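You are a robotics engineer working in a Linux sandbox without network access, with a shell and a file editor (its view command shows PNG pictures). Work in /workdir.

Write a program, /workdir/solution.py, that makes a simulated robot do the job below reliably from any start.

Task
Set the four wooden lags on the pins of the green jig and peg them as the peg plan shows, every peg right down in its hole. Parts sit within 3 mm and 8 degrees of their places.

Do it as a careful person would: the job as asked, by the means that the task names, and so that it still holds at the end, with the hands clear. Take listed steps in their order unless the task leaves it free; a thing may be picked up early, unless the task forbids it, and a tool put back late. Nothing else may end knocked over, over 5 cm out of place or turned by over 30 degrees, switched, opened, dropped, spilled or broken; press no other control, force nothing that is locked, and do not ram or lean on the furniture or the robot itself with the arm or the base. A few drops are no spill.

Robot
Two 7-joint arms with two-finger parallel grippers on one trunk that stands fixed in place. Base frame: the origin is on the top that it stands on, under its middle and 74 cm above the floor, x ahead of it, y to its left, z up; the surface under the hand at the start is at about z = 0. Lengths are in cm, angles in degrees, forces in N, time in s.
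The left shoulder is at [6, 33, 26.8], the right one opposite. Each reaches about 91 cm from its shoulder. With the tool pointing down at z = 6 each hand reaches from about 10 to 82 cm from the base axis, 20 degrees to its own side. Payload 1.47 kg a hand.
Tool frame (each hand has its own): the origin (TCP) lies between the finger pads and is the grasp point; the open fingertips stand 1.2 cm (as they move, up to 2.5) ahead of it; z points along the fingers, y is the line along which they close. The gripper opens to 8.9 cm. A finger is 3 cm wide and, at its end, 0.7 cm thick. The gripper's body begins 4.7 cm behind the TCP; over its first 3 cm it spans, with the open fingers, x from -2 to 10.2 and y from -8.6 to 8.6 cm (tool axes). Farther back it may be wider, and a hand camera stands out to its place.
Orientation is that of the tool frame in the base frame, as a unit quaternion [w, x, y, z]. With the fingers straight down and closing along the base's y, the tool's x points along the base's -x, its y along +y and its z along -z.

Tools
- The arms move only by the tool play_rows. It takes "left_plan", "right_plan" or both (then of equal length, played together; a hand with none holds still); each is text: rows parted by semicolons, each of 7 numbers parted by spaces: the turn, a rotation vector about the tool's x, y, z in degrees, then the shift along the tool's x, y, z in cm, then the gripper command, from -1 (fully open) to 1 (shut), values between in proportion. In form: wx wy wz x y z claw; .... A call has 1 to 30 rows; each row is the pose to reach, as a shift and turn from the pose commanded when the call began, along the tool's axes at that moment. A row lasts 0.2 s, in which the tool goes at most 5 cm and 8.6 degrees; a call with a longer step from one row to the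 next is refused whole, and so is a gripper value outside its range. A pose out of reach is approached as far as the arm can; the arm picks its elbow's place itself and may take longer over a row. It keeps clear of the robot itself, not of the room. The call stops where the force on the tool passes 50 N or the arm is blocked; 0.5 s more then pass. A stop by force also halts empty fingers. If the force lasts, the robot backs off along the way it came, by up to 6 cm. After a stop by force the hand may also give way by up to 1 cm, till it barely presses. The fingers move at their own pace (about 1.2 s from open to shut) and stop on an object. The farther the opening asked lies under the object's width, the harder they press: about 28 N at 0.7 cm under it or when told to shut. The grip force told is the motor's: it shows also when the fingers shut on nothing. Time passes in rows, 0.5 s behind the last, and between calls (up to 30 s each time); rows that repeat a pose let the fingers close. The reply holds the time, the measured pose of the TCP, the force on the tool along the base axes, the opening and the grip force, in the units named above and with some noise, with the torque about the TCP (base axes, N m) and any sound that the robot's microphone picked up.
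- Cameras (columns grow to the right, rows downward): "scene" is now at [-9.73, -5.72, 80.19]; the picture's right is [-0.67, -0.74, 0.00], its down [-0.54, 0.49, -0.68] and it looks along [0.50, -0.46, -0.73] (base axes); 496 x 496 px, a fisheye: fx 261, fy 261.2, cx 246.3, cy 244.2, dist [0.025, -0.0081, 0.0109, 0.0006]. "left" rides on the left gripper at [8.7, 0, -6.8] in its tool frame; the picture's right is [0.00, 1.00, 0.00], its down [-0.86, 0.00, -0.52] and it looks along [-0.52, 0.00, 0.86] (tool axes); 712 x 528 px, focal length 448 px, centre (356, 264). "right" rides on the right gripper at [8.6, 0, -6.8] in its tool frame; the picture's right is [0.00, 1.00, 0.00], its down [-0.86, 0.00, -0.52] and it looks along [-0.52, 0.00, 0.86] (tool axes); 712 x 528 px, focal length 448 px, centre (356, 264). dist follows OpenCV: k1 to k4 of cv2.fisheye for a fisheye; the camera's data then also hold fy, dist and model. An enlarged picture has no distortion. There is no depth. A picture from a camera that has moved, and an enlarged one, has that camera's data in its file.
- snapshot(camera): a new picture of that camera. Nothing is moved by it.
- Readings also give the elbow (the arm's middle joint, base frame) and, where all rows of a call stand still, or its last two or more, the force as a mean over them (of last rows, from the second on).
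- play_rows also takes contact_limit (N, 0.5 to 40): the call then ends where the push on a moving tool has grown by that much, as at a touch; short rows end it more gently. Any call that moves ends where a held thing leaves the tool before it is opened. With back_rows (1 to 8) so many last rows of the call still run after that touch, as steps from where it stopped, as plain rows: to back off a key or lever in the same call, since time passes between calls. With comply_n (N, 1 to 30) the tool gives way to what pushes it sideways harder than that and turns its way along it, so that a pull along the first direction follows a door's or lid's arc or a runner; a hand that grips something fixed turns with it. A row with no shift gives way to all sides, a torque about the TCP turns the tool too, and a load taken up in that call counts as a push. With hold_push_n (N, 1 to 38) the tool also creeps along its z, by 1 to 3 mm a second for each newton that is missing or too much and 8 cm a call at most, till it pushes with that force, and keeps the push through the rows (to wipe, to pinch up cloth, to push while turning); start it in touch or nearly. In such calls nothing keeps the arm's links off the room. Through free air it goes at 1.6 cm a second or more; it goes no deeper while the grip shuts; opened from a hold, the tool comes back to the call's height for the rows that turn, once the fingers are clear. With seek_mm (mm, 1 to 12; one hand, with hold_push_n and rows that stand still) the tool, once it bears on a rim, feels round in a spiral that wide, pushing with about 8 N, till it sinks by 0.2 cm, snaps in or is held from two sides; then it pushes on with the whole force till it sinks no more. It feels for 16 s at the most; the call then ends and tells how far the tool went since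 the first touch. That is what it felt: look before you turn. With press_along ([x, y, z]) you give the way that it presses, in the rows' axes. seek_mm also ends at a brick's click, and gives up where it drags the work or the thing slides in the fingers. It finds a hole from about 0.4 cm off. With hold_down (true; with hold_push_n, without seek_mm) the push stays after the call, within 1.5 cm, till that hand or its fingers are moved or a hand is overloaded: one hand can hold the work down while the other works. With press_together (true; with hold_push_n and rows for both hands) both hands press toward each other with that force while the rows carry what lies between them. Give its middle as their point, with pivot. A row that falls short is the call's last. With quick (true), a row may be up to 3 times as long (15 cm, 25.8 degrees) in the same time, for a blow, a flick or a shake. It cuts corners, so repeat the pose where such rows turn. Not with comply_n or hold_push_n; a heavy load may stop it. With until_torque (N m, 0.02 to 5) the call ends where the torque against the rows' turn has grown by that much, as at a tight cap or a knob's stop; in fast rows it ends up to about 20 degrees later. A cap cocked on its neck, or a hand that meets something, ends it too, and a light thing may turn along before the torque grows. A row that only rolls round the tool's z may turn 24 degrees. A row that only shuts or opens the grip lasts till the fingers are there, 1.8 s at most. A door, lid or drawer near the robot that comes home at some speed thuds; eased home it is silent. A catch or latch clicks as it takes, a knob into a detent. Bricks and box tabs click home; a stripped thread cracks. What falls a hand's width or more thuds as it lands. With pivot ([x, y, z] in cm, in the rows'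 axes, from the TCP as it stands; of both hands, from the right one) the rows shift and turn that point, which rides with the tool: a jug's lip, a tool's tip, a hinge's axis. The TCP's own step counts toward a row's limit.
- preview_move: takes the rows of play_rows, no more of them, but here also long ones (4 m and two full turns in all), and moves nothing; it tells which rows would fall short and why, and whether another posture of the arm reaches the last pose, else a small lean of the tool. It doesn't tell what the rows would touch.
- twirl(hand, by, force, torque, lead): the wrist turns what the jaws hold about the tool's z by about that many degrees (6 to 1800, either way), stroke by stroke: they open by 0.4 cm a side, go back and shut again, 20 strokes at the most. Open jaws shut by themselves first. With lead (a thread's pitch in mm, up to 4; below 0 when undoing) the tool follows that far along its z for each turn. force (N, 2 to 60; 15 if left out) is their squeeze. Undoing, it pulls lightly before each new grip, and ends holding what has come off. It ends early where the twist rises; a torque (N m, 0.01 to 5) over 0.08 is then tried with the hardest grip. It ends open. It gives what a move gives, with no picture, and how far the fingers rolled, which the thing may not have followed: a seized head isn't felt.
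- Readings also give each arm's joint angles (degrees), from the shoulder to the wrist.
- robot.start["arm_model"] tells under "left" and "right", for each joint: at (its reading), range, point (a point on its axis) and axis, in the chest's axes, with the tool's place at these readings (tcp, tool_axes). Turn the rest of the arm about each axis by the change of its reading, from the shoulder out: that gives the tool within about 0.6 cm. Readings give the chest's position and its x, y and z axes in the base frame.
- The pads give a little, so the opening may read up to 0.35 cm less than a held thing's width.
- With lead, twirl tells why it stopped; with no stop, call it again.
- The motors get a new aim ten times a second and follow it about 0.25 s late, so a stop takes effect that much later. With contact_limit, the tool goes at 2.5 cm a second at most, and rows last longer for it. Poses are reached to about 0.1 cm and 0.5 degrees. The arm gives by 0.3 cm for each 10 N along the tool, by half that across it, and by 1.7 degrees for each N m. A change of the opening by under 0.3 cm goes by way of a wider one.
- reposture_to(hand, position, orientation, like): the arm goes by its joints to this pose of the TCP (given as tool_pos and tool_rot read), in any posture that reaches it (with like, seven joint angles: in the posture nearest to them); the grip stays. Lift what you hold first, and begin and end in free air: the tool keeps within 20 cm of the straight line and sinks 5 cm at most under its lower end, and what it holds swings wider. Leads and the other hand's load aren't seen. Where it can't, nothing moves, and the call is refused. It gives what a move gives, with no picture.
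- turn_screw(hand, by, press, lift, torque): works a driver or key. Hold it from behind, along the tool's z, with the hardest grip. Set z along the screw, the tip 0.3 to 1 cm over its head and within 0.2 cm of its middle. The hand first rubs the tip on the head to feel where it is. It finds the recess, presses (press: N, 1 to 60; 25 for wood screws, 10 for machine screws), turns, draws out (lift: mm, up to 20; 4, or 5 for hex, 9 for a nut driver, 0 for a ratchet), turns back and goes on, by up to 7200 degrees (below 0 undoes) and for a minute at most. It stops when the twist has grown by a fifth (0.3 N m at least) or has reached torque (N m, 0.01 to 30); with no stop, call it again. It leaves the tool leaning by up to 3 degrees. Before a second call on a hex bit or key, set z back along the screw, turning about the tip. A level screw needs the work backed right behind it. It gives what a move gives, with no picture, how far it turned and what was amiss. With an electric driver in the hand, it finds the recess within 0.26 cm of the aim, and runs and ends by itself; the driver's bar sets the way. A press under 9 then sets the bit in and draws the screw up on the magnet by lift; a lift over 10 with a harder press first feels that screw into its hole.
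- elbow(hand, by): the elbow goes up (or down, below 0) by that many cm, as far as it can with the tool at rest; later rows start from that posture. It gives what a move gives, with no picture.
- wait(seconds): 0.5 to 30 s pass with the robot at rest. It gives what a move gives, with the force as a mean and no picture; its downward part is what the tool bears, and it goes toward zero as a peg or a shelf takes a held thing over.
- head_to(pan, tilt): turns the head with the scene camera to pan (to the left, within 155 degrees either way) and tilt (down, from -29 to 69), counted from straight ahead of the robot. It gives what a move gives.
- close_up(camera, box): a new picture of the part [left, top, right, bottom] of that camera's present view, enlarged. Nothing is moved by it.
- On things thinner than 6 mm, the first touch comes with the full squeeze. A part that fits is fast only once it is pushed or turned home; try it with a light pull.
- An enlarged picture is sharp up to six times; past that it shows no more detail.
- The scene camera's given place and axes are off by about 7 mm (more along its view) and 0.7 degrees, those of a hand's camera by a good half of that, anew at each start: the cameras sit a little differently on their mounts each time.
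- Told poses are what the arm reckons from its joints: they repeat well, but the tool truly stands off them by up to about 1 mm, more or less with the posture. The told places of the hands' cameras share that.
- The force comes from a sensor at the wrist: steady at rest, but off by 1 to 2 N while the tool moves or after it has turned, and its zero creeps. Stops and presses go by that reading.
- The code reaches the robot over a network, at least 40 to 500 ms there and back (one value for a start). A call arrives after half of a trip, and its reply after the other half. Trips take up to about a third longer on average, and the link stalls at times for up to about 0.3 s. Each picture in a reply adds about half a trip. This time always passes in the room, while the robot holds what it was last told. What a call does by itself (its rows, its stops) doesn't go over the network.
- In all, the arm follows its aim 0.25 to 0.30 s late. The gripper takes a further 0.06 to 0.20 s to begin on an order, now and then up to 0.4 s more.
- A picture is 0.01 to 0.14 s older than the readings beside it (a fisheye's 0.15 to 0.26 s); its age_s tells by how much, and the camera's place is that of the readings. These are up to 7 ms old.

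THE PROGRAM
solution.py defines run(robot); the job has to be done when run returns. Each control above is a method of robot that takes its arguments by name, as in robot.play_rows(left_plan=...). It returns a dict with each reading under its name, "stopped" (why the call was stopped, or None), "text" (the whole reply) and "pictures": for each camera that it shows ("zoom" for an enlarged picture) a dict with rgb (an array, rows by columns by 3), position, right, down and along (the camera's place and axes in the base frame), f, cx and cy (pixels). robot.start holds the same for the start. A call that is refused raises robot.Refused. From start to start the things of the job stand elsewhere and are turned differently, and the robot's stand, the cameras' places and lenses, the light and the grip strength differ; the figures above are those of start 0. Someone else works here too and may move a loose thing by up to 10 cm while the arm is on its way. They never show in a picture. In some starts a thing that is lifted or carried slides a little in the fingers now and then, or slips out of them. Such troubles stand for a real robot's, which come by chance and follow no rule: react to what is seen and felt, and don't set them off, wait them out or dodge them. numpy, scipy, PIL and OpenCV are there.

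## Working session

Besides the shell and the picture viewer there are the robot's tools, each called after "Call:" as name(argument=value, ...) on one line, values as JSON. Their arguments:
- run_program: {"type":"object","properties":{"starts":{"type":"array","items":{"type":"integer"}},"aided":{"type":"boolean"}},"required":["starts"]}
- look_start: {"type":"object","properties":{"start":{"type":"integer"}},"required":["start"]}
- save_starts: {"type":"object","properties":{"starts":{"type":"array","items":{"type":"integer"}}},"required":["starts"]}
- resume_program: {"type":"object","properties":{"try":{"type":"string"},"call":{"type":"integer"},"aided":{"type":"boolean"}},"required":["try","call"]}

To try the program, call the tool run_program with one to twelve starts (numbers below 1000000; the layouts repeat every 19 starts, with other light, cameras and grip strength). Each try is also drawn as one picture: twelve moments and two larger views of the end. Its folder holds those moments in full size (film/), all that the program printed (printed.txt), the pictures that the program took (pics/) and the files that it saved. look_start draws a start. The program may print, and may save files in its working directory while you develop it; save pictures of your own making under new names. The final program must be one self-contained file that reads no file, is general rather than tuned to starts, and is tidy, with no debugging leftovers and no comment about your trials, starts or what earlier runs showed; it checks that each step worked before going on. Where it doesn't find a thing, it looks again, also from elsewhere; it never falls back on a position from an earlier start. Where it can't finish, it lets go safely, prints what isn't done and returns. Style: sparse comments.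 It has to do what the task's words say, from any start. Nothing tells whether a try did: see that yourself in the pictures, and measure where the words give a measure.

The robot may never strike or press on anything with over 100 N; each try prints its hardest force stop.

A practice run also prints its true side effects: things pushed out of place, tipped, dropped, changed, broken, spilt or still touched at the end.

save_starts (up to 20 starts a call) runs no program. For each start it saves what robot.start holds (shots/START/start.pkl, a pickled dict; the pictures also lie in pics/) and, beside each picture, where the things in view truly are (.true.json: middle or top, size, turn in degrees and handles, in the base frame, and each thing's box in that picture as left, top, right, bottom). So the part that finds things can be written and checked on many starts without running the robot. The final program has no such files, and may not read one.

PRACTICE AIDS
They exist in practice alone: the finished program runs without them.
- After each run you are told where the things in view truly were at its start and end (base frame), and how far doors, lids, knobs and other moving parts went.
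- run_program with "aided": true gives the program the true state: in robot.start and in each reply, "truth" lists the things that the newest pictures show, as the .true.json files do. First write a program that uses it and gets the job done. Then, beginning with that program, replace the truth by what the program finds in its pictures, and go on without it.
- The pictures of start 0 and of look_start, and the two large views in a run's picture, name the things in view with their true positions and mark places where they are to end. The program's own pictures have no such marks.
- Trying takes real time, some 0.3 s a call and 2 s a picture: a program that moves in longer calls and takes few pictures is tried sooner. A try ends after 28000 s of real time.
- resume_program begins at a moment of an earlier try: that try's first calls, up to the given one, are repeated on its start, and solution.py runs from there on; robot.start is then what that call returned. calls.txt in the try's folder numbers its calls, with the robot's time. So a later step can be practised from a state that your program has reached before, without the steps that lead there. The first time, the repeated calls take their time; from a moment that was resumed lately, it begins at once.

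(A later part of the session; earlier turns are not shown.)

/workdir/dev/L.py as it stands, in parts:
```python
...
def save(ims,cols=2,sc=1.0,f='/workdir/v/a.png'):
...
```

Call:
run_program(starts=[170,171,172,173,174,175,176,177,178,179,180,181])

```text
start 170: the program ran to its end; ended at 381 s after 279 calls; force stops 0; side effects: none; picture: runs/036_start170/film.png
truly, at the start (base frame, cm): dobby lag middle [10.3, -6.3, 0.7], turned -85.0 degrees; black peg middle [13.0, -50.5, 2.2], turned -90.0 degrees; black peg middle [13.0, -54.5, 2.2], turned -90.0 degrees; black peg middle [13.0, -58.5, 2.2], turned -90.0 degrees; red peg middle [29.0, -54.5, 2.2], turned -90.0 degrees; dobby lag middle [18.8, -4.3, 0.7], turned -88.0 degrees; black peg middle [17.0, -50.5, 2.2], turned -90.0 degrees; black peg middle [17.0, -54.5, 2.2], turned -90.0 degrees; black peg middle [17.0, -58.5, 2.2], turned -90.0 degrees; dobby lag middle [25.1, -3.9, 0.7], turned -90.0 degrees; black peg middle [21.0, -50.5, 2.2], turned -90.0 degrees; black peg middle [21.0, -54.5, 2.2], turned -90.0 degrees; black peg middle [21.0, -58.5, 2.2], turned -90.0 degrees; dobby lag middle [31.6, -2.3, 0.7], turned -92.0 degrees; black peg middle [25.0, -50.5, 2.2], turned -90.0 degrees; black peg middle [25.0, -54.5, 2.2], turned -90.0 degrees
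truly, at the end (base frame, cm): dobby lag middle [29.3, -33.0, 2.3], turned -90.0 degrees; black peg middle [20.9, -30.6, 3.4], turned -30.0 degrees; black peg middle [25.1, -30.6, 3.4], turned -20.0 degrees; black peg middle [29.4, -26.0, 3.4], turned -10.0 degrees; red peg middle [16.7, -39.9, 3.4], turned -120.0 degrees; dobby lag middle [25.1, -33.0, 2.3], turned -90.0 degrees; black peg middle [16.8, -26.1, 3.4], turned -30.0 degrees; black peg middle [25.1, -32.9, 3.4], turned -50.0 degrees; black peg middle [29.4, -37.5, 3.4], turned -70.0 degrees; dobby lag middle [20.9, -33.0, 2.3], turned -90.0 degrees; black peg middle [16.7, -28.4, 3.4], turned -70.0 degrees; black peg middle [20.9, -37.5, 3.4], turned -90.0 degrees; black peg middle [29.3, -32.9, 3.4], turned -100.0 degrees; dobby lag middle [16.7, -33.0, 2.3], turned -90.0 degrees; black peg middle [16.7, -35.3, 3.4], turned -130.0 degrees; black peg middle [20.9, -28.3, 3.4], turned -10.0 degrees
truly, parts that move: mailer right front ear turns from 90 (shut) to 0 (open) degrees: -0 at the start, -0 to -0 on the way, -0 at the end; mailer right side turns from 90 (shut) to 0 (open) degrees: 0 at the start, 0 to 0 on the way, 0 at the end
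All lags are on their pins and pegged as the plan shows.

start 171: the program ran to its end; ended at 542 s after 295 calls; force stops 0; side effects: none; picture: runs/036_start171/film.png
truly, at the start (base frame, cm): dobby lag middle [8.2, -15.8, 0.7], turned -84.0 degrees; black peg middle [13.0, -60.5, 2.2], turned -90.0 degrees; black peg middle [13.0, -64.5, 2.2], turned -90.0 degrees; black peg middle [13.0, -68.5, 2.2], turned -90.0 degrees; red peg middle [29.0, -64.5, 2.2], turned -90.0 degrees; dobby lag middle [18.1, -14.0, 0.7], turned -93.0 degrees; black peg middle [17.0, -60.5, 2.2], turned -90.0 degrees; black peg middle [17.0, -64.5, 2.2], turned -90.0 degrees; black peg middle [17.0, -68.5, 2.2], turned -90.0 degrees; dobby lag middle [25.7, -18.2, 0.7], turned -91.0 degrees; black peg middle [21.0, -60.5, 2.2], turned -90.0 degrees; black peg middle [21.0, -64.5, 2.2], turned -90.0 degrees; black peg middle [21.0, -68.5, 2.2], turned -90.0 degrees; dobby lag middle [33.9, -24.3, 0.7], turned -72.0 degrees; black peg middle [25.0, -60.5, 2.2], turned -90.0 degrees; black peg middle [25.0, -64.5, 2.2], turned -90.0 degrees
truly, at the end (base frame, cm): dobby lag middle [29.3, -43.0, 2.3], turned -90.0 degrees; black peg middle [16.7, -45.2, 3.4], turned -59.0 degrees; black peg middle [25.1, -43.0, 3.4], turned -50.0 degrees; black peg middle [29.4, -47.6, 3.4], turned -87.0 degrees; red peg middle [16.8, -49.8, 3.4], turned -70.0 degrees; dobby lag middle [25.1, -43.0, 2.3], turned 90.0 degrees; black peg middle [20.9, -38.4, 3.4], turned -57.0 degrees; black peg middle [20.8, -47.6, 3.4], turned -60.0 degrees; black peg middle [29.4, -43.0, 3.4], turned -50.0 degrees; dobby lag middle [20.9, -43.0, 2.3], turned 90.0 degrees; black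 peg middle [16.7, -38.3, 3.4], turned -20.0 degrees; black peg middle [25.1, -40.7, 3.4], turned -30.0 degrees; black peg middle [25.2, -45.3, 3.4], turned -40.0 degrees; dobby lag middle [16.7, -43.0, 2.3], turned -90.0 degrees; black peg middle [16.7, -36.1, 3.4], turned -110.0 degrees; black peg middle [20.8, -40.7, 3.4], turned -20.0 degrees
truly, parts that move: mailer right front ear turns from 90 (shut) to 0 (open) degrees: -0 at the start, -0 to -0 on the way, -0 at the end; mailer right side turns from 90 (shut) to 0 (open) degrees: 0 at the start, 0 to 0 on the way, 0 at the end; mailer inner wall turns from 90 (shut) to 0 (open) degrees: 0 at the start, 0 to 0 on the way, 0 at the end; mailer wall top turns from 90 (shut) to 0 (open) degrees: -0 at the start, -0 to -0 on the way, -0 at the end; mailer front wall turns from 90 (shut) to 0 (open) degrees: -0 at the start, -0 to -0 on the way, -0 at the end
Setback: the part slipped out of the fingers.
All lags are on their pins and pegged as the plan shows.

start 172: the program ran to its end; ended at 441 s after 276 calls; force stops 0; side effects: none; picture: runs/036_start172/film.png
truly, at the start (base frame, cm): dobby lag middle [11.2, -11.0, 0.7], turned -98.0 degrees; black peg middle [13.0, -50.5, 2.2], turned -90.0 degrees; black peg middle [13.0, -54.5, 2.2], turned -90.0 degrees; black peg middle [13.0, -58.5, 2.2], turned -90.0 degrees; red peg middle [29.0, -54.5, 2.2], turned -90.0 degrees; dobby lag middle [18.9, -6.2, 0.7], turned -87.0 degrees; black peg middle [17.0, -50.5, 2.2], turned -90.0 degrees; black peg middle [17.0, -54.5, 2.2], turned -90.0 degrees; black peg middle [17.0, -58.5, 2.2], turned -90.0 degrees; dobby lag middle [24.6, -4.2, 0.7], turned -89.0 degrees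; black peg middle [21.0, -50.5, 2.2], turned -90.0 degrees; black peg middle [21.0, -54.5, 2.2], turned -90.0 degrees; black peg middle [21.0, -58.5, 2.2], turned -90.0 degrees; dobby lag middle [30.5, -5.8, 0.7], turned -94.0 degrees; black peg middle [25.0, -50.5, 2.2], turned -90.0 degrees; black peg middle [25.0, -54.5, 2.2], turned -90.0 degrees
truly, at the end (base frame, cm): dobby lag middle [29.3, -33.0, 2.3], turned -90.0 degrees; black peg middle [20.9, -30.6, 3.4], turned -30.0 degrees; black peg middle [25.1, -30.7, 3.4], turned -20.0 degrees; black peg middle [29.4, -26.0, 3.4], turned -10.0 degrees; red peg middle [16.8, -39.9, 3.4], turned -120.0 degrees; dobby lag middle [20.9, -32.9, 2.3], turned -90.0 degrees; black peg middle [16.7, -26.1, 3.4], turned -30.0 degrees; black peg middle [25.1, -32.9, 3.4], turned -50.0 degrees; black peg middle [29.3, -37.6, 3.4], turned -70.0 degrees; dobby lag middle [16.7, -33.0, 2.3], turned -90.0 degrees; black peg middle [16.7, -28.4, 3.4], turned -69.0 degrees; black peg middle [20.9, -37.5, 3.4], turned -90.0 degrees; black peg middle [25.1, -35.3, 3.4], turned -80.0 degrees; dobby lag middle [25.1, -33.0, 2.3], turned -90.0 degrees; black peg middle [16.7, -35.2, 3.4], turned -130.0 degrees; black peg middle [20.9, -28.3, 3.4], turned -10.0 degrees
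All lags are on their pins and pegged as the plan shows.

start 173: the program ran to its end; ended at 628 s after 359 calls; force stops 0; side effects: none; picture: runs/036_start173/film.png
truly, at the start (base frame, cm): dobby lag middle [8.0, -5.2, 0.7], turned -94.0 degrees; black peg middle [13.0, -45.5, 2.2], turned -90.0 degrees; black peg middle [13.0, -49.5, 2.2], turned -90.0 degrees; black peg middle [13.0, -53.5, 2.2], turned -90.0 degrees; red peg middle [29.0, -49.5, 2.2], turned -90.0 degrees; dobby lag middle [18.1, -0.2, 0.7], turned -95.0 degrees; black peg middle [17.0, -45.5, 2.2], turned -90.0 degrees; black peg middle [17.0, -49.5, 2.2], turned -90.0 degrees; black peg middle [17.0, -53.5, 2.2], turned -90.0 degrees; dobby lag middle [23.9, -2.4, 0.7], turned -89.0 degrees; black peg middle [21.0, -45.5, 2.2], turned -90.0 degrees; black peg middle [21.0, -49.5, 2.2], turned -90.0 degrees; black peg middle [21.0, -53.5, 2.2], turned -90.0 degrees; dobby lag middle [29.5, 2.5, 0.7], turned -89.0 degrees; black peg middle [25.0, -45.5, 2.2], turned -90.0 degrees; black peg middle [25.0, -49.5, 2.2], turned -90.0 degrees
truly, at the end (base frame, cm): dobby lag middle [29.3, -28.0, 2.3], turned 90.0 degrees; black peg middle [16.7, -21.0, 3.4], turned 0.0 degrees; black peg middle [25.2, -28.0, 3.4], turned 0.0 degrees; black peg middle [29.4, -21.0, 3.4], turned -30.0 degrees; red peg middle [16.7, -34.8, 3.4], turned -149.0 degrees; dobby lag middle [25.1, -28.0, 2.3], turned -90.0 degrees; black peg middle [20.9, -32.6, 3.4], turned -47.0 degrees; black peg middle [25.2, -30.2, 3.4], turned -30.0 degrees; black peg middle [29.4, -27.9, 3.4], turned -30.0 degrees; dobby lag middle [20.9, -28.0, 2.3], turned -90.0 degrees; black peg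 middle [16.7, -23.4, 3.4], turned -20.0 degrees; black peg middle [21.0, -23.4, 3.4], turned -30.0 degrees; black peg middle [29.4, -32.6, 3.4], turned -46.0 degrees; dobby lag middle [16.7, -28.0, 2.3], turned -90.0 degrees; black peg middle [16.7, -30.2, 3.4], turned -59.0 degrees; black peg middle [21.0, -25.7, 3.4], turned -57.0 degrees
Setback: the red peg sits too far askew in the fingers.
Setback: the red peg sits too far askew in the fingers.
Setback: the part slipped out of the fingers.
All lags are on their pins and pegged as the plan shows.

start 174: the program ran to its end; ended at 669 s after 375 calls; force stops 0; side effects: none; picture: runs/036_start174/film.png
truly, at the start (base frame, cm): dobby lag middle [4.0, -16.2, 0.7], turned -94.0 degrees; black peg middle [13.0, -50.5, 2.2], turned -90.0 degrees; black peg middle [13.0, -54.5, 2.2], turned -90.0 degrees; black peg middle [13.0, -58.5, 2.2], turned -90.0 degrees; red peg middle [29.0, -54.5, 2.2], turned -90.0 degrees; dobby lag middle [12.6, -11.5, 0.7], turned -109.0 degrees; black peg middle [17.0, -50.5, 2.2], turned -90.0 degrees; black peg middle [17.0, -54.5, 2.2], turned -90.0 degrees; black peg middle [17.0, -58.5, 2.2], turned -90.0 degrees; dobby lag middle [22.5, -6.7, 0.7], turned -85.0 degrees; black peg middle [21.0, -50.5, 2.2], turned -90.0 degrees; black peg middle [21.0, -54.5, 2.2], turned -90.0 degrees; black peg middle [21.0, -58.5, 2.2], turned -90.0 degrees; dobby lag middle [28.6, -4.9, 0.7], turned 88.0 degrees; black peg middle [25.0, -50.5, 2.2], turned -90.0 degrees; black peg middle [25.0, -54.5, 2.2], turned -90.0 degrees
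truly, at the end (base frame, cm): dobby lag middle [29.3, -33.1, 2.3], turned 90.0 degrees; black peg middle [21.0, -30.7, 3.4], turned -31.0 degrees; black peg middle [25.1, -35.2, 3.4], turned -29.0 degrees; black peg middle [29.3, -37.7, 3.4], turned -60.0 degrees; red peg middle [16.6, -39.9, 3.4], turned -120.0 degrees; dobby lag middle [20.9, -33.0, 2.3], turned 90.0 degrees; black peg middle [16.7, -26.1, 3.4], turned -30.0 degrees; black peg middle [25.1, -32.9, 3.4], turned -60.0 degrees; black peg middle [29.3, -33.1, 3.4], turned -60.0 degrees; dobby lag middle [25.1, -33.0, 2.3], turned -90.0 degrees; black peg middle [16.7, -28.4, 3.4], turned 20.0 degrees; black peg middle [20.9, -37.6, 3.4], turned -90.0 degrees; black peg middle [25.1, -30.6, 3.4], turned -50.0 degrees; dobby lag middle [16.7, -33.0, 2.3], turned 90.0 degrees; black peg middle [16.7, -35.3, 3.4], turned 0.0 degrees; black peg middle [20.9, -28.4, 3.4], turned -10.0 degrees
truly, parts that move: mailer right front ear turns from 90 (shut) to 0 (open) degrees: -0 at the start, -0 to -0 on the way, -0 at the end; mailer right side turns from 90 (shut) to 0 (open) degrees: 0 at the start, 0 to 0 on the way, 0 at the end
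Setback: the part slipped out of the fingers.
Setback: the lag is not where it was.
Setback: the part slipped out of the fingers.
All lags are on their pins and pegged as the plan shows.

start 175: the program ran to its end; ended at 474 s after 297 calls; force stops 0; side effects: none; picture: runs/036_start175/film.png
truly, at the start (base frame, cm): dobby lag middle [13.0, -11.3, 0.7], turned -87.0 degrees; black peg middle [13.0, -60.5, 2.2], turned -90.0 degrees; black peg middle [13.0, -64.5, 2.2], turned -90.0 degrees; black peg middle [13.0, -68.5, 2.2], turned -90.0 degrees; red peg middle [29.0, -64.5, 2.2], turned -90.0 degrees; dobby lag middle [18.0, -16.5, 0.7], turned -90.0 degrees; black peg middle [17.0, -60.5, 2.2], turned -90.0 degrees; black peg middle [17.0, -64.5, 2.2], turned -90.0 degrees; black peg middle [17.0, -68.5, 2.2], turned -90.0 degrees; dobby lag middle [24.2, -15.4, 0.7], turned -84.0 degrees; black peg middle [21.0, -60.5, 2.2], turned -90.0 degrees; black peg middle [21.0, -64.5, 2.2], turned -90.0 degrees; black peg middle [21.0, -68.5, 2.2], turned -90.0 degrees; dobby lag middle [35.0, -13.0, 0.7], turned -110.0 degrees; black peg middle [25.0, -60.5, 2.2], turned -90.0 degrees; black peg middle [25.0, -64.5, 2.2], turned -90.0 degrees
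truly, at the end (base frame, cm): dobby lag middle [29.3, -43.0, 2.3], turned -90.0 degrees; black peg middle [16.8, -45.2, 3.4], turned -110.0 degrees; black peg middle [25.0, -43.0, 3.4], turned -50.0 degrees; black peg middle [29.3, -47.6, 3.4], turned -90.0 degrees; red peg middle [16.8, -49.8, 3.4], turned -70.0 degrees; dobby lag middle [25.1, -43.0, 2.3], turned 90.0 degrees; black peg middle [20.9, -38.4, 3.4], turned -90.0 degrees; black peg middle [20.9, -47.7, 3.4], turned -81.0 degrees; black peg middle [29.4, -43.0, 3.4], turned -40.0 degrees; dobby lag middle [20.9, -43.1, 2.3], turned 90.0 degrees; black peg middle [16.7, -36.0, 3.4], turned -100.0 degrees; black peg middle [25.0, -40.6, 3.4], turned -30.0 degrees; black peg middle [29.4, -36.1, 3.4], turned -50.0 degrees; dobby lag middle [16.7, -43.0, 2.3], turned -90.0 degrees; black peg middle [16.7, -38.3, 3.4], turned -99.0 degrees; black peg middle [20.9, -40.7, 3.4], turned -20.0 degrees
truly, parts that move: mailer right front ear turns from 90 (shut) to 0 (open) degrees: -0 at the start, -0 to -0 on the way, -0 at the end; mailer right side turns from 90 (shut) to 0 (open) degrees: 0 at the start, 0 to 0 on the way, 0 at the end
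Setback: the fingers met something on their way down.
All lags are on their pins and pegged as the plan shows.

start 176: the program ran to its end; ended at 416 s after 305 calls; force stops 0; side effects: none; picture: runs/036_start176/film.png
truly, at the start (base frame, cm): dobby lag middle [8.1, -14.2, 0.7], turned -83.0 degrees; black peg middle [13.0, -55.5, 2.2], turned -90.0 degrees; black peg middle [13.0, -59.5, 2.2], turned -90.0 degrees; black peg middle [13.0, -63.5, 2.2], turned -90.0 degrees; red peg middle [29.0, -59.5, 2.2], turned -90.0 degrees; dobby lag middle [17.3, -10.3, 0.7], turned -90.0 degrees; black peg middle [17.0, -55.5, 2.2], turned -90.0 degrees; black peg middle [17.0, -59.5, 2.2], turned -90.0 degrees; black peg middle [17.0, -63.5, 2.2], turned -90.0 degrees; dobby lag middle [23.2, -11.2, 0.7], turned -90.0 degrees; black peg middle [21.0, -55.5, 2.2], turned -90.0 degrees; black peg middle [21.0, -59.5, 2.2], turned -90.0 degrees; black peg middle [21.0, -63.5, 2.2], turned -90.0 degrees; dobby lag middle [34.4, -10.2, 0.7], turned -96.0 degrees; black peg middle [25.0, -55.5, 2.2], turned -90.0 degrees; black peg middle [25.0, -59.5, 2.2], turned -90.0 degrees
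truly, at the end (base frame, cm): dobby lag middle [29.3, -38.0, 2.3], turned -90.0 degrees; black peg middle [20.8, -33.4, 3.4], turned -40.0 degrees; black peg middle [25.0, -38.0, 3.4], turned -20.0 degrees; black peg middle [29.3, -42.6, 3.4], turned -51.0 degrees; red peg middle [16.7, -44.9, 3.4], turned -60.0 degrees; dobby lag middle [25.0, -38.0, 2.3], turned -90.0 degrees; black peg middle [16.7, -40.3, 3.4], turned -111.0 degrees; black peg middle [25.0, -35.7, 3.4], turned -10.0 degrees; black peg middle [29.3, -38.0, 3.4], turned -61.0 degrees; dobby lag middle [20.9, -38.1, 2.3], turned -90.0 degrees; black peg middle [16.7, -33.4, 3.4], turned -90.0 degrees; black peg middle [20.8, -35.8, 3.4], turned 5.0 degrees; black peg middle [25.0, -40.3, 3.4], turned -30.0 degrees; dobby lag middle [16.7, -38.0, 2.3], turned -90.0 degrees; black peg middle [16.8, -31.1, 3.4], turned -40.0 degrees; black peg middle [20.9, -42.6, 3.4], turned -40.0 degrees
truly, parts that move: mailer right front ear turns from 90 (shut) to 0 (open) degrees: -0 at the start, -0 to -0 on the way, -0 at the end; mailer right side turns from 90 (shut) to 0 (open) degrees: 0 at the start, 0 to 0 on the way, 0 at the end; mailer front wall turns from 90 (shut) to 0 (open) degrees: -0 at the start, -0 to -0 on the way, -0 at the end
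Setback: the part slipped out of the fingers.
All lags are on their pins and pegged as the plan shows.

start 177: the program ran to its end; ended at 431 s after 286 calls; force stops 0; side effects: none; picture: runs/036_start177/film.png
truly, at the start (base frame, cm): dobby lag middle [8.8, -16.5, 0.7], turned -112.0 degrees; black peg middle [13.0, -60.5, 2.2], turned -90.0 degrees; black peg middle [13.0, -64.5, 2.2], turned -90.0 degrees; black peg middle [5.1, -69.8, 1.7], turned 44.0 degrees; red peg middle [29.0, -64.5, 2.2], turned -90.0 degrees; dobby lag middle [18.5, -15.9, 0.7], turned -96.0 degrees; black peg middle [17.0, -60.5, 2.2], turned -90.0 degrees; black peg middle [17.0, -64.5, 2.2], turned -90.0 degrees; black peg middle [17.0, -68.5, 2.2], turned -90.0 degrees; dobby lag middle [24.5, -13.7, 0.7], turned -92.0 degrees; black peg middle [21.0, -60.5, 2.2], turned -90.0 degrees; black peg middle [21.0, -64.5, 2.2], turned -90.0 degrees; black peg middle [21.0, -68.5, 2.2], turned -90.0 degrees; dobby lag middle [31.0, -17.9, 0.7], turned -88.0 degrees; black peg middle [25.0, -60.5, 2.2], turned -90.0 degrees; black peg middle [25.0, -64.5, 2.2], turned -90.0 degrees
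truly, at the end (base frame, cm): dobby lag middle [20.9, -43.0, 2.3], turned 90.0 degrees; black peg middle [20.9, -40.7, 3.4], turned 11.0 degrees; black peg middle [25.1, -45.4, 3.4], turned -30.0 degrees; black peg middle [16.7, -38.5, 3.4], turned 85.0 degrees; red peg middle [16.7, -49.9, 3.4], turned -70.0 degrees; dobby lag middle [29.3, -43.1, 2.3], turned -90.0 degrees; black peg middle [16.7, -45.4, 3.4], turned -89.0 degrees; black peg middle [25.2, -43.1, 3.4], turned -50.0 degrees; black peg middle [29.3, -47.7, 3.4], turned -70.0 degrees; dobby lag middle [25.1, -43.1, 2.3], turned -90.0 degrees; black peg middle [20.9, -38.4, 3.4], turned -40.0 degrees; black peg middle [20.9, -47.6, 3.4], turned -70.0 degrees; black peg middle [29.3, -43.1, 3.4], turned -30.0 degrees; dobby lag middle [16.7, -43.1, 2.3], turned -90.0 degrees; black peg middle [16.7, -36.1, 3.4], turned -19.0 degrees; black peg middle [25.1, -40.8, 3.4], turned -40.0 degrees
truly, parts that move: mailer right front ear turns from 90 (shut) to 0 (open) degrees: -0 at the start, -0 to -0 on the way, -0 at the end; mailer right side turns from 90 (shut) to 0 (open) degrees: 0 at the start, 0 to 0 on the way, 0 at the end; mailer inner wall turns from 90 (shut) to 0 (open) degrees: 0 at the start, 0 to 0 on the way, 0 at the end; mailer wall top turns from 90 (shut) to 0 (open) degrees: -0 at the start, -0 to -0 on the way, -0 at the end; mailer front wall turns from 90 (shut) to 0 (open) degrees: -0 at the start, -0 to -0 on the way, -0 at the end
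All lags are on their pins and pegged as the plan shows.

start 178: the program ran to its end; ended at 494 s after 294 calls; force stops 0; side effects: none; picture: runs/036_start178/film.png
truly, at the start (base frame, cm): dobby lag middle [11.5, -12.2, 0.7], turned -83.0 degrees; black peg middle [13.0, -60.5, 2.2], turned -90.0 degrees; black peg middle [13.0, -64.5, 2.2], turned -90.0 degrees; black peg middle [8.8, -55.7, 1.7], turned 33.0 degrees; red peg middle [29.0, -64.5, 2.2], turned -90.0 degrees; dobby lag middle [18.4, -12.5, 0.7], turned -86.0 degrees; black peg middle [17.0, -60.5, 2.2], turned -90.0 degrees; black peg middle [17.0, -64.5, 2.2], turned -90.0 degrees; black peg middle [17.0, -68.5, 2.2], turned -90.0 degrees; dobby lag middle [25.6, -17.7, 0.7], turned -91.0 degrees; black peg middle [21.0, -60.5, 2.2], turned -90.0 degrees; black peg middle [21.0, -64.5, 2.2], turned -90.0 degrees; black peg middle [21.0, -68.5, 2.2], turned -90.0 degrees; dobby lag middle [35.6, -13.3, 0.7], turned -117.0 degrees; black peg middle [25.0, -60.5, 2.2], turned -90.0 degrees; black peg middle [25.0, -64.5, 2.2], turned -90.0 degrees
truly, at the end (base frame, cm): dobby lag middle [29.3, -43.1, 2.3], turned -90.0 degrees; black peg middle [20.9, -40.7, 3.4], turned 10.0 degrees; black peg middle [25.0, -45.4, 3.4], turned -53.0 degrees; black peg middle [16.7, -38.4, 3.4], turned 40.0 degrees; red peg middle [16.6, -50.0, 3.4], turned -71.0 degrees; dobby lag middle [25.0, -43.1, 2.3], turned 90.0 degrees; black peg middle [16.6, -45.4, 3.4], turned -80.0 degrees; black peg middle [25.0, -43.1, 3.4], turned -50.0 degrees; black peg middle [29.4, -47.7, 3.4], turned -70.0 degrees; dobby lag middle [16.6, -43.1, 2.3], turned 90.0 degrees; black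 peg middle [20.9, -38.4, 3.4], turned -40.0 degrees; black peg middle [20.9, -47.6, 3.4], turned -60.0 degrees; black peg middle [29.4, -43.1, 3.4], turned -20.0 degrees; dobby lag middle [20.9, -43.0, 2.3], turned -90.0 degrees; black peg middle [16.7, -36.2, 3.4], turned -22.0 degrees; black peg middle [25.0, -40.8, 3.4], turned -29.0 degrees
truly, parts that move: mailer right front ear turns from 90 (shut) to 0 (open) degrees: -0 at the start, -0 to -0 on the way, -0 at the end; mailer right side turns from 90 (shut) to 0 (open) degrees: 0 at the start, 0 to 0 on the way, 0 at the end; mailer inner wall turns from 90 (shut) to 0 (open) degrees: 0 at the start, 0 to 0 on the way, 0 at the end; mailer wall top turns from 90 (shut) to 0 (open) degrees: -0 at the start, -0 to -0 on the way, -0 at the end
All lags are on their pins and pegged as the plan shows.

start 179: the program ran to its end; ended at 536 s after 282 calls; force stops 0; side effects: none; picture: runs/036_start179/film.png
truly, at the start (base frame, cm): dobby lag middle [7.1, -14.3, 0.7], turned -92.0 degrees; black peg middle [13.0, -55.5, 2.2], turned -90.0 degrees; black peg middle [13.0, -59.5, 2.2], turned -90.0 degrees; black peg middle [13.0, -63.5, 2.2], turned -90.0 degrees; red peg middle [29.0, -59.5, 2.2], turned -90.0 degrees; dobby lag middle [17.9, -10.8, 0.7], turned -94.0 degrees; black peg middle [17.0, -55.5, 2.2], turned -90.0 degrees; black peg middle [17.0, -59.5, 2.2], turned -90.0 degrees; black peg middle [17.0, -63.5, 2.2], turned -90.0 degrees; dobby lag middle [23.4, -11.1, 0.7], turned -89.0 degrees; black peg middle [21.0, -55.5, 2.2], turned -90.0 degrees; black peg middle [21.0, -59.5, 2.2], turned -90.0 degrees; black peg middle [21.0, -63.5, 2.2], turned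 -90.0 degrees; dobby lag middle [34.5, -8.4, 0.7], turned -88.0 degrees; black peg middle [25.0, -55.5, 2.2], turned -90.0 degrees; black peg middle [25.0, -59.5, 2.2], turned -90.0 degrees
truly, at the end (base frame, cm): dobby lag middle [29.3, -38.0, 2.3], turned -90.0 degrees; black peg middle [20.9, -33.4, 3.4], turned -40.0 degrees; black peg middle [25.1, -38.0, 3.4], turned -20.0 degrees; black peg middle [29.3, -42.5, 3.4], turned -50.0 degrees; red peg middle [16.7, -44.9, 3.4], turned -60.0 degrees; dobby lag middle [25.1, -38.1, 2.3], turned -90.0 degrees; black peg middle [16.7, -40.3, 3.4], turned -110.0 degrees; black peg middle [25.1, -35.7, 3.4], turned -10.0 degrees; black peg middle [29.3, -37.9, 3.4], turned -40.0 degrees; dobby lag middle [20.9, -38.0, 2.3], turned -90.0 degrees; black peg middle [16.7, -31.1, 3.4], turned -20.0 degrees; black peg middle [20.9, -42.6, 3.4], turned -49.0 degrees; black peg middle [29.4, -31.0, 3.4], turned -30.0 degrees; dobby lag middle [16.7, -38.0, 2.3], turned -90.0 degrees; black peg middle [16.7, -33.4, 3.4], turned -100.0 degrees; black peg middle [20.9, -35.7, 3.4], turned -30.0 degrees
truly, parts that move: mailer right side turns from 90 (shut) to 0 (open) degrees: 0 at the start, 0 to 0 on the way, 0 at the end; mailer inner wall turns from 90 (shut) to 0 (open) degrees: 0 at the start, 0 to 0 on the way, 0 at the end; mailer wall top turns from 90 (shut) to 0 (open) degrees: -0 at the start, -0 to -0 on the way, -0 at the end; mailer front wall turns from 90 (shut) to 0 (open) degrees: -0 at the start, -0 to -0 on the way, -0 at the end
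All lags are on their pins and pegged as the plan shows.

start 180: the program ran to its end; ended at 453 s after 295 calls; force stops 0; side effects: none; picture: runs/036_start180/film.png
truly, at the start (base frame, cm): dobby lag middle [4.0, -15.8, 0.7], turned -59.0 degrees; black peg middle [13.0, -50.5, 2.2], turned -90.0 degrees; black peg middle [13.0, -54.5, 2.2], turned -90.0 degrees; black peg middle [-1.1, -54.4, 1.7], turned -73.0 degrees; red peg middle [29.0, -54.5, 2.2], turned -90.0 degrees; dobby lag middle [16.9, -4.5, 0.7], turned -76.0 degrees; black peg middle [17.0, -50.5, 2.2], turned -90.0 degrees; black peg middle [17.0, -54.5, 2.2], turned -90.0 degrees; black peg middle [17.0, -58.5, 2.2], turned -90.0 degrees; dobby lag middle [25.0, -2.1, 0.7], turned -90.0 degrees; black peg middle [21.0, -50.5, 2.2], turned -90.0 degrees; black peg middle [21.0, -54.5, 2.2], turned -90.0 degrees; black peg middle [21.0, -58.5, 2.2], turned -90.0 degrees; dobby lag middle [36.2, -4.9, 0.7], turned -89.0 degrees; black peg middle [25.0, -50.5, 2.2], turned -90.0 degrees; black peg middle [25.0, -54.5, 2.2], turned -90.0 degrees
truly, at the end (base frame, cm): dobby lag middle [29.3, -33.0, 2.3], turned -90.0 degrees; black peg middle [20.9, -37.5, 3.4], turned -50.0 degrees; black peg middle [25.1, -30.6, 3.4], turned -20.0 degrees; black peg middle [16.7, -26.0, 3.4], turned 9.0 degrees; red peg middle [16.7, -39.8, 3.4], turned -120.0 degrees; dobby lag middle [25.1, -33.0, 2.3], turned -90.0 degrees; black peg middle [20.8, -30.6, 3.4], turned -50.0 degrees; black peg middle [25.1, -35.2, 3.4], turned -30.0 degrees; black peg middle [29.4, -26.1, 3.4], turned -10.0 degrees; dobby lag middle [20.9, -33.0, 2.3], turned -90.0 degrees; black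 peg middle [16.7, -35.3, 3.4], turned -140.0 degrees; black peg middle [20.8, -28.3, 3.4], turned -51.0 degrees; black peg middle [29.3, -33.0, 3.4], turned -81.0 degrees; dobby lag middle [16.7, -33.0, 2.3], turned -90.0 degrees; black peg middle [16.7, -28.3, 3.4], turned -61.0 degrees; black peg middle [25.1, -32.9, 3.4], turned -41.0 degrees
truly, parts that move: mailer right front ear turns from 90 (shut) to 0 (open) degrees: -0 at the start, -0 to -0 on the way, -0 at the end; mailer inner wall turns from 90 (shut) to 0 (open) degrees: 0 at the start, 0 to 0 on the way, 0 at the end
All lags are on their pins and pegged as the plan shows.

start 181: the program ran to its end; ended at 429 s after 281 calls; force stops 0; side effects: none; picture: runs/036_start181/film.png
truly, at the start (base frame, cm): dobby lag middle [10.9, -9.1, 0.7], turned -94.0 degrees; black peg middle [13.0, -60.5, 2.2], turned -90.0 degrees; black peg middle [13.0, -64.5, 2.2], turned -90.0 degrees; black peg middle [13.0, -68.5, 2.2], turned -90.0 degrees; red peg middle [29.0, -64.5, 2.2], turned -90.0 degrees; dobby lag middle [17.9, -12.2, 0.7], turned -81.0 degrees; black peg middle [17.0, -60.5, 2.2], turned -90.0 degrees; black peg middle [17.0, -64.5, 2.2], turned -90.0 degrees; black peg middle [17.0, -68.5, 2.2], turned -90.0 degrees; dobby lag middle [24.3, -17.5, 0.7], turned -94.0 degrees; black peg middle [21.0, -60.5, 2.2], turned -90.0 degrees; black peg middle [21.0, -64.5, 2.2], turned -90.0 degrees; black peg middle [21.0, -68.5, 2.2], turned -90.0 degrees; dobby lag middle [31.9, -12.9, 0.7], turned -94.0 degrees; black peg middle [25.0, -60.5, 2.2], turned -90.0 degrees; black peg middle [25.0, -64.5, 2.2], turned -90.0 degrees
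truly, at the end (base frame, cm): dobby lag middle [29.3, -43.0, 2.3], turned -90.0 degrees; black peg middle [16.7, -45.3, 3.4], turned -110.0 degrees; black peg middle [25.1, -43.1, 3.4], turned -50.0 degrees; black peg middle [29.3, -47.7, 3.4], turned -100.0 degrees; red peg middle [16.7, -49.8, 3.4], turned -70.0 degrees; dobby lag middle [25.1, -43.1, 2.3], turned 90.0 degrees; black peg middle [20.9, -38.3, 3.4], turned -90.0 degrees; black peg middle [20.9, -47.5, 3.4], turned -70.0 degrees; black peg middle [29.3, -43.1, 3.4], turned -30.0 degrees; dobby lag middle [20.9, -43.0, 2.3], turned 90.0 degrees; black peg middle [16.7, -38.4, 3.4], turned -91.0 degrees; black peg middle [25.1, -40.8, 3.4], turned -40.0 degrees; black peg middle [29.3, -36.1, 3.4], turned -30.0 degrees; dobby lag middle [16.7, -43.0, 2.3], turned 90.0 degrees; black peg middle [16.7, -36.0, 3.4], turned -110.0 degrees; black peg middle [20.9, -40.7, 3.4], turned -20.0 degrees
truly, parts that move: mailer right front ear turns from 90 (shut) to 0 (open) degrees: -0 at the start, -0 to -0 on the way, -0 at the end; mailer right side turns from 90 (shut) to 0 (open) degrees: 0 at the start, 0 to 0 on the way, 0 at the end; mailer inner wall turns from 90 (shut) to 0 (open) degrees: 0 at the start, 0 to 0 on the way, 0 at the end; mailer wall top turns from 90 (shut) to 0 (open) degrees: -0 at the start, -0 to -0 on the way, -0 at the end; mailer front wall turns from 90 (shut) to 0 (open) degrees: -0 at the start, -0 to -0 on the way, -0 at the end
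All lags are on their pins and pegged as the plan shows.
```

```bash
cd /workdir && ls runs/036_start170 runs/036_start170/film; for s in 170 171 172 173 174 175 176 177 178 179 180 181; do echo $s $(ls runs/036_start$s/pics/*.png | tail -4 | xargs -n1 basename); done; cat /tmp/m.py; python3 -c "
from PIL import Image
print(Image.open('runs/036_start170/film.png').size)"
```

```text
runs/036_start170:
calls.txt
film
film.png
pics
printed.txt
solution.py

runs/036_start170/film:
00_0s.png
01_31s.png
02_56s.png
03_79s.png
04_94s.png
05_122s.png
06_145s.png
07_182s.png
08_217s.png
09_270s.png
10_317s.png
11_381s.png
170 306_right.png 312_right.png 315_right.png 317_right.png
171 328_right.png 334_right.png 337_right.png 339_right.png
172 305_right.png 310_right.png 314_right.png 316_right.png
173 396_right.png 401_right.png 404_right.png 406_right.png
174 411_right.png 416_right.png 419_right.png 421_right.png
175 329_right.png 334_right.png 337_right.png 339_right.png
176 335_right.png 341_right.png 344_right.png 346_right.png
177 316_right.png 322_right.png 325_right.png 327_right.png
178 325_right.png 330_right.png 334_right.png 336_right.png
179 316_right.png 321_right.png 324_right.png 327_right.png
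180 323_right.png 328_right.png 331_right.png 333_right.png
181 311_right.png 316_right.png 319_right.png 321_right.png
import sys; sys.path.insert(0,'/workdir/dev')
from L import *
d=sys.argv[1]
ims=[]
for k in sys.argv[2:]:
    f=glob.glob(f'/workdir/runs/{d}/pics/{k}*.png')[0]
    im=np.array(Image.open(f).convert('RGB')); cv2.putText(im,k,(5,25),0,.8,(255,255,0),2); ims.append(im)
save(ims,3,.8)
(1280, 1000)
```

View /workdir/runs/036_start173/film.png

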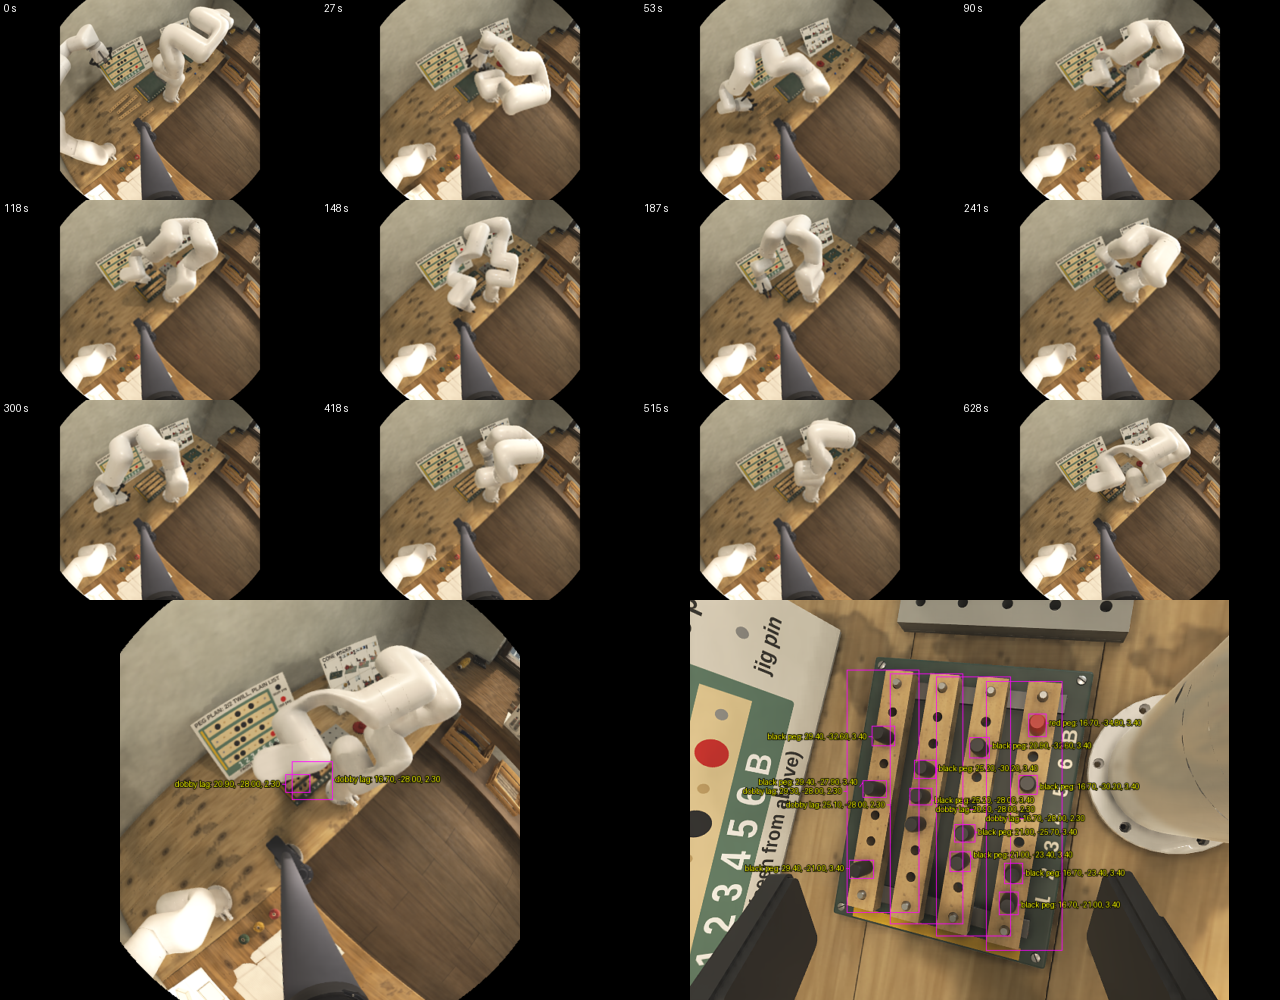

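```bash
cd /workdir && python3 - <<'E'
import glob, numpy as np, cv2
from PIL import Image
ims=[]
for s in range(170,182):
    f=sorted(glob.glob(f'runs/036_start{s}/pics/*.png'))[-1]
    im=np.array(Image.open(f).convert('RGB'))[40:520,150:570].copy()
    cv2.putText(im,str(s),(5,25),0,.8,(255,255,0),2); ims.append(im)
rows=[np.hstack(ims[i:i+4]) for i in range(0,12,4)]
Image.fromarray(np.vstack(rows)).save('v/end036.png')
E
cat runs/036_start175/printed.txt; grep -n "contact\|stop" runs/036_start175/calls.txt | head -20
```

```text
Setback: the fingers met something on their way down.
All lags are on their pins and pegged as the plan shows.
```

View /workdir/v/end036.png

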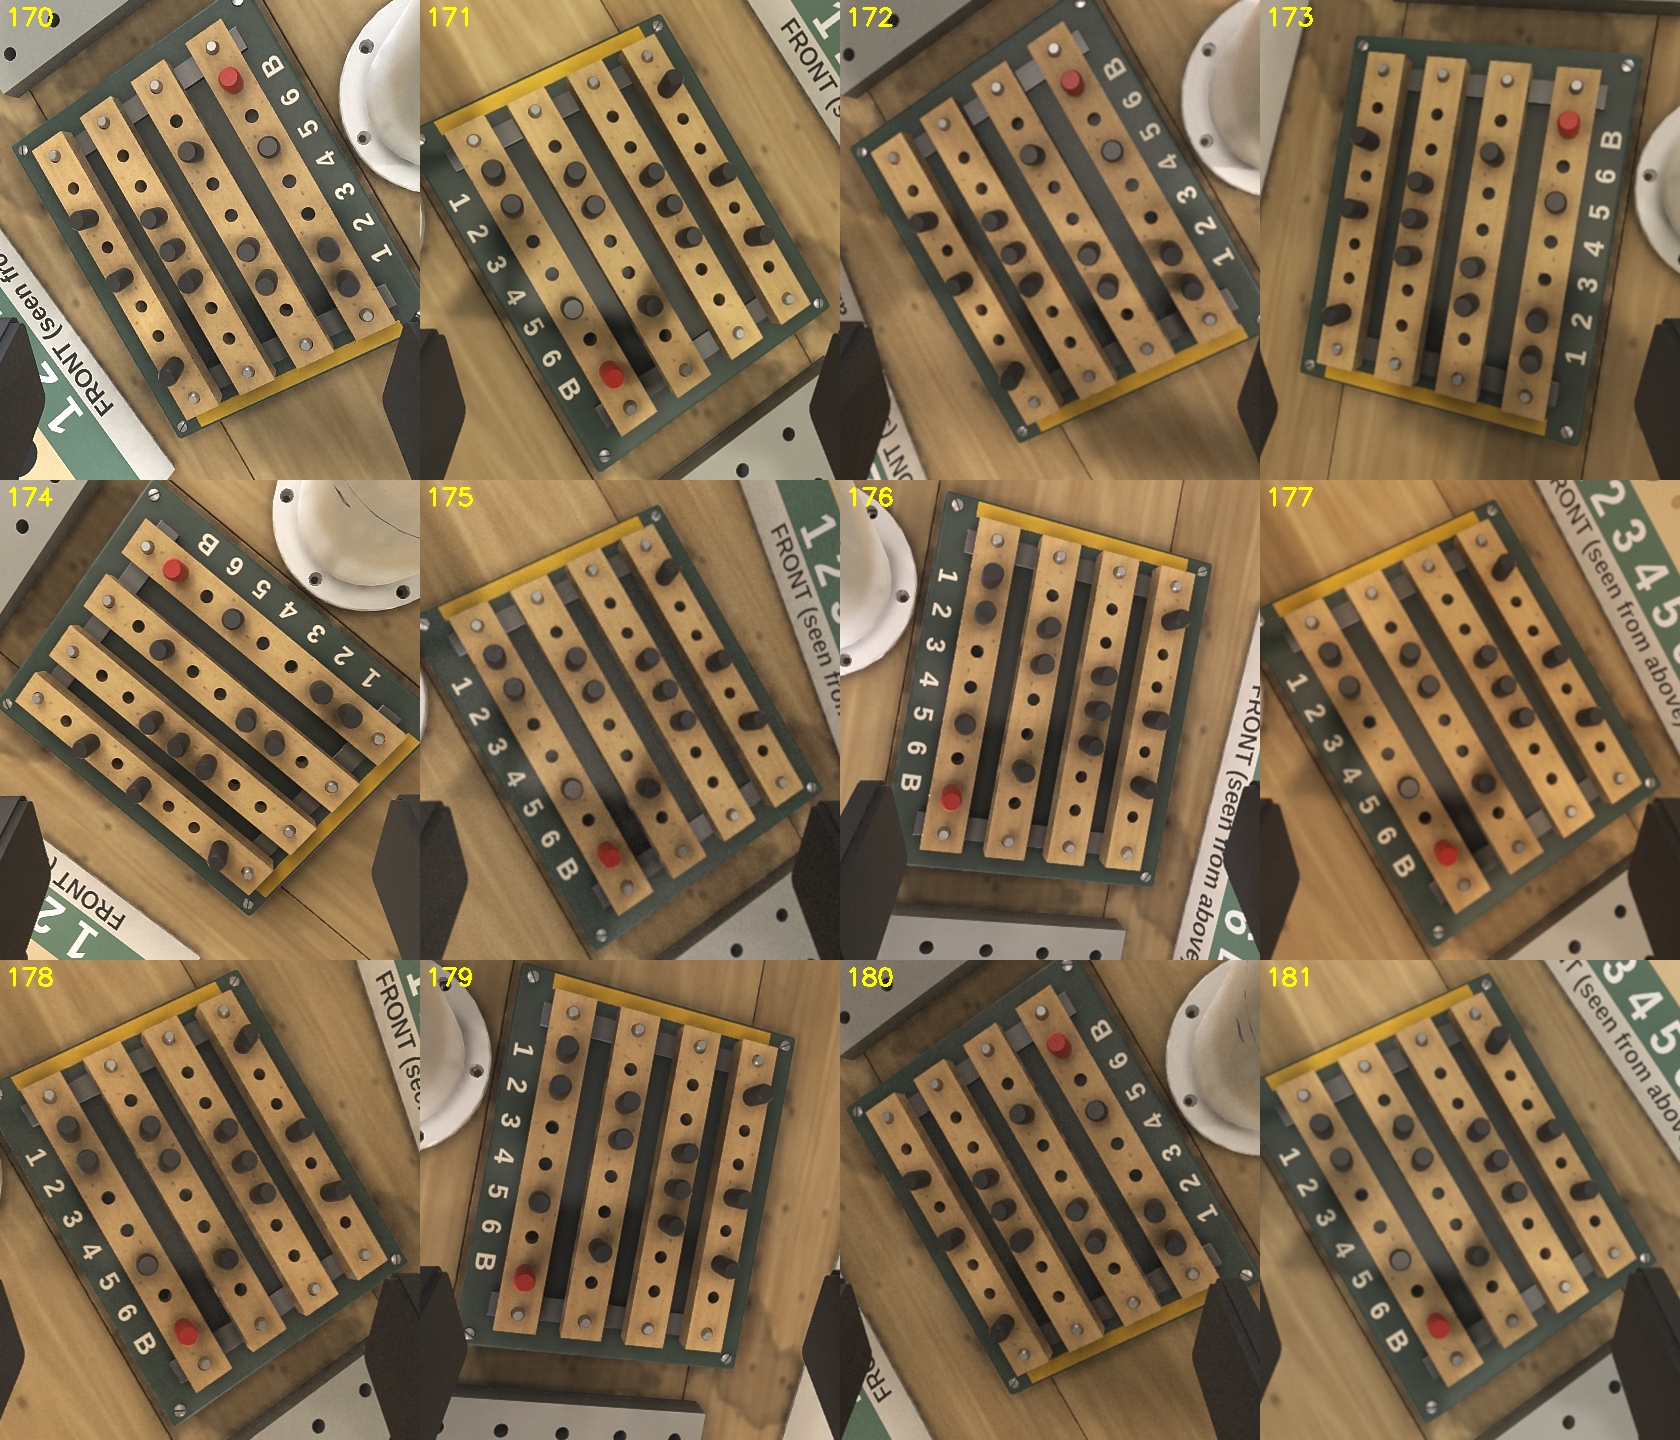

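```bash
cd /workdir && head -c 1500 runs/036_start175/calls.txt; echo; grep -n "met something on their way down" -B 14 -A 6 solution.py
```

```text
1 3.1 s play_rows
2 5.3 s reposture_to
3 5.5 s snapshot
4 7.5 s reposture_to
5 7.7 s snapshot
6 10.0 s reposture_to
7 10.2 s snapshot
8 16.9 s reposture_to
9 17.1 s snapshot
10 21.4 s reposture_to
11 22.6 s reposture_to
12 22.8 s snapshot
13 25.4 s reposture_to
14 25.6 s snapshot
15 32.0 s reposture_to
16 32.2 s snapshot
17 38.4 s reposture_to
18 38.5 s snapshot
19 40.9 s reposture_to
20 41.1 s snapshot
21 45.2 s play_rows
22 50.4 s reposture_to
23 51.6 s reposture_to
24 51.9 s snapshot
25 52.9 s play_rows
26 56.3 s play_rows
27 56.6 s snapshot
28 58.2 s play_rows
29 60.2 s play_rows
30 62.8 s reposture_to
31 63.1 s snapshot
32 64.6 s play_rows
33 64.8 s snapshot
34 66.1 s play_rows
35 69.2 s play_rows
36 70.6 s play_rows
37 71.9 s play_rows
38 72.2 s snapshot
39 74.5 s play_rows
40 76.5 s reposture_to
41 76.7 s snapshot
42 77.8 s play_rows
43 79.3 s play_rows
44 80.9 s play_rows
45 83.1 s reposture_to
46 84.9 s play_rows
47 85.1 s snapshot
48 87.0 s reposture_to
49 87.2 s snapshot
50 90.2 s reposture_to
51 90.5 s snapshot
52 94.6 s reposture_to
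53 95.0 s snapshot
54 96.7 s reposture_to
55 96.9 s snapshot
56 99.9 s play_rows
57 105.4 s reposture_to
58 105.7 s snapshot
59 106.8 s play_rows
60 109.9 s play_rows
61 110.1 s snapshot
62 111.6 s play_rows
63 113.6 s play_rows
64 118.4 s reposture_to
65 121.7 s reposture_to
66 121.9 s snapshot
67 123.3 s play_rows
68 123.5 s snapshot
69 124.8 s play_rows
70 128.0 s play_rows
71 129.7 s play_rows
72 131.0 s play_rows
73 131.2 s snaps
1716-            seen, share = fit([picture], PEG_HEAD, best_shift([picture], PEG_HEAD, frame, 0.5, 0.05).frame, SLID, 0.12)
1717-        if share < (0.65 if part.kind is LAG else 0.3) or distance(seen, frame) > 0.7:
1718-            raise Setback(f'the {part.kind.name} is not where it was')
1719-        return seen
1720-
1721-    def take(self, up, grip):
1722-        arm, part = self.arm, up.part
1723-        arm.set_opening(grip.opening)
1724-        self.failures.append(up.frame @ grip.hold)
1725-        picture = self.hover(up.frame @ grip.hold, up.joints)
1726-        frame = up.frame if grip.slack else self.sight(picture, part, up.frame)
1727-        tool = frame @ grip.hold
1728-        arm.glide(backed(tool, max(arm.aim[2, 3] - tool[2, 3] - 0.5, 0)))
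1729-        if arm.feel(tool, 8) > 0.25:
1730:            raise Setback('the fingers met something on their way down')
1731-        if grip.slack:
1732-            arm.feel(backed(tool, -0.7), 4)
1733-        if part.is_lag:
1734-            self.sight(self.eye.snap(), part, frame)
1735-        arm.set_opening(0)
1736-        if not -0.4 - grip.slack < arm.opening - grip.width < 0.25 + grip.slack:
```

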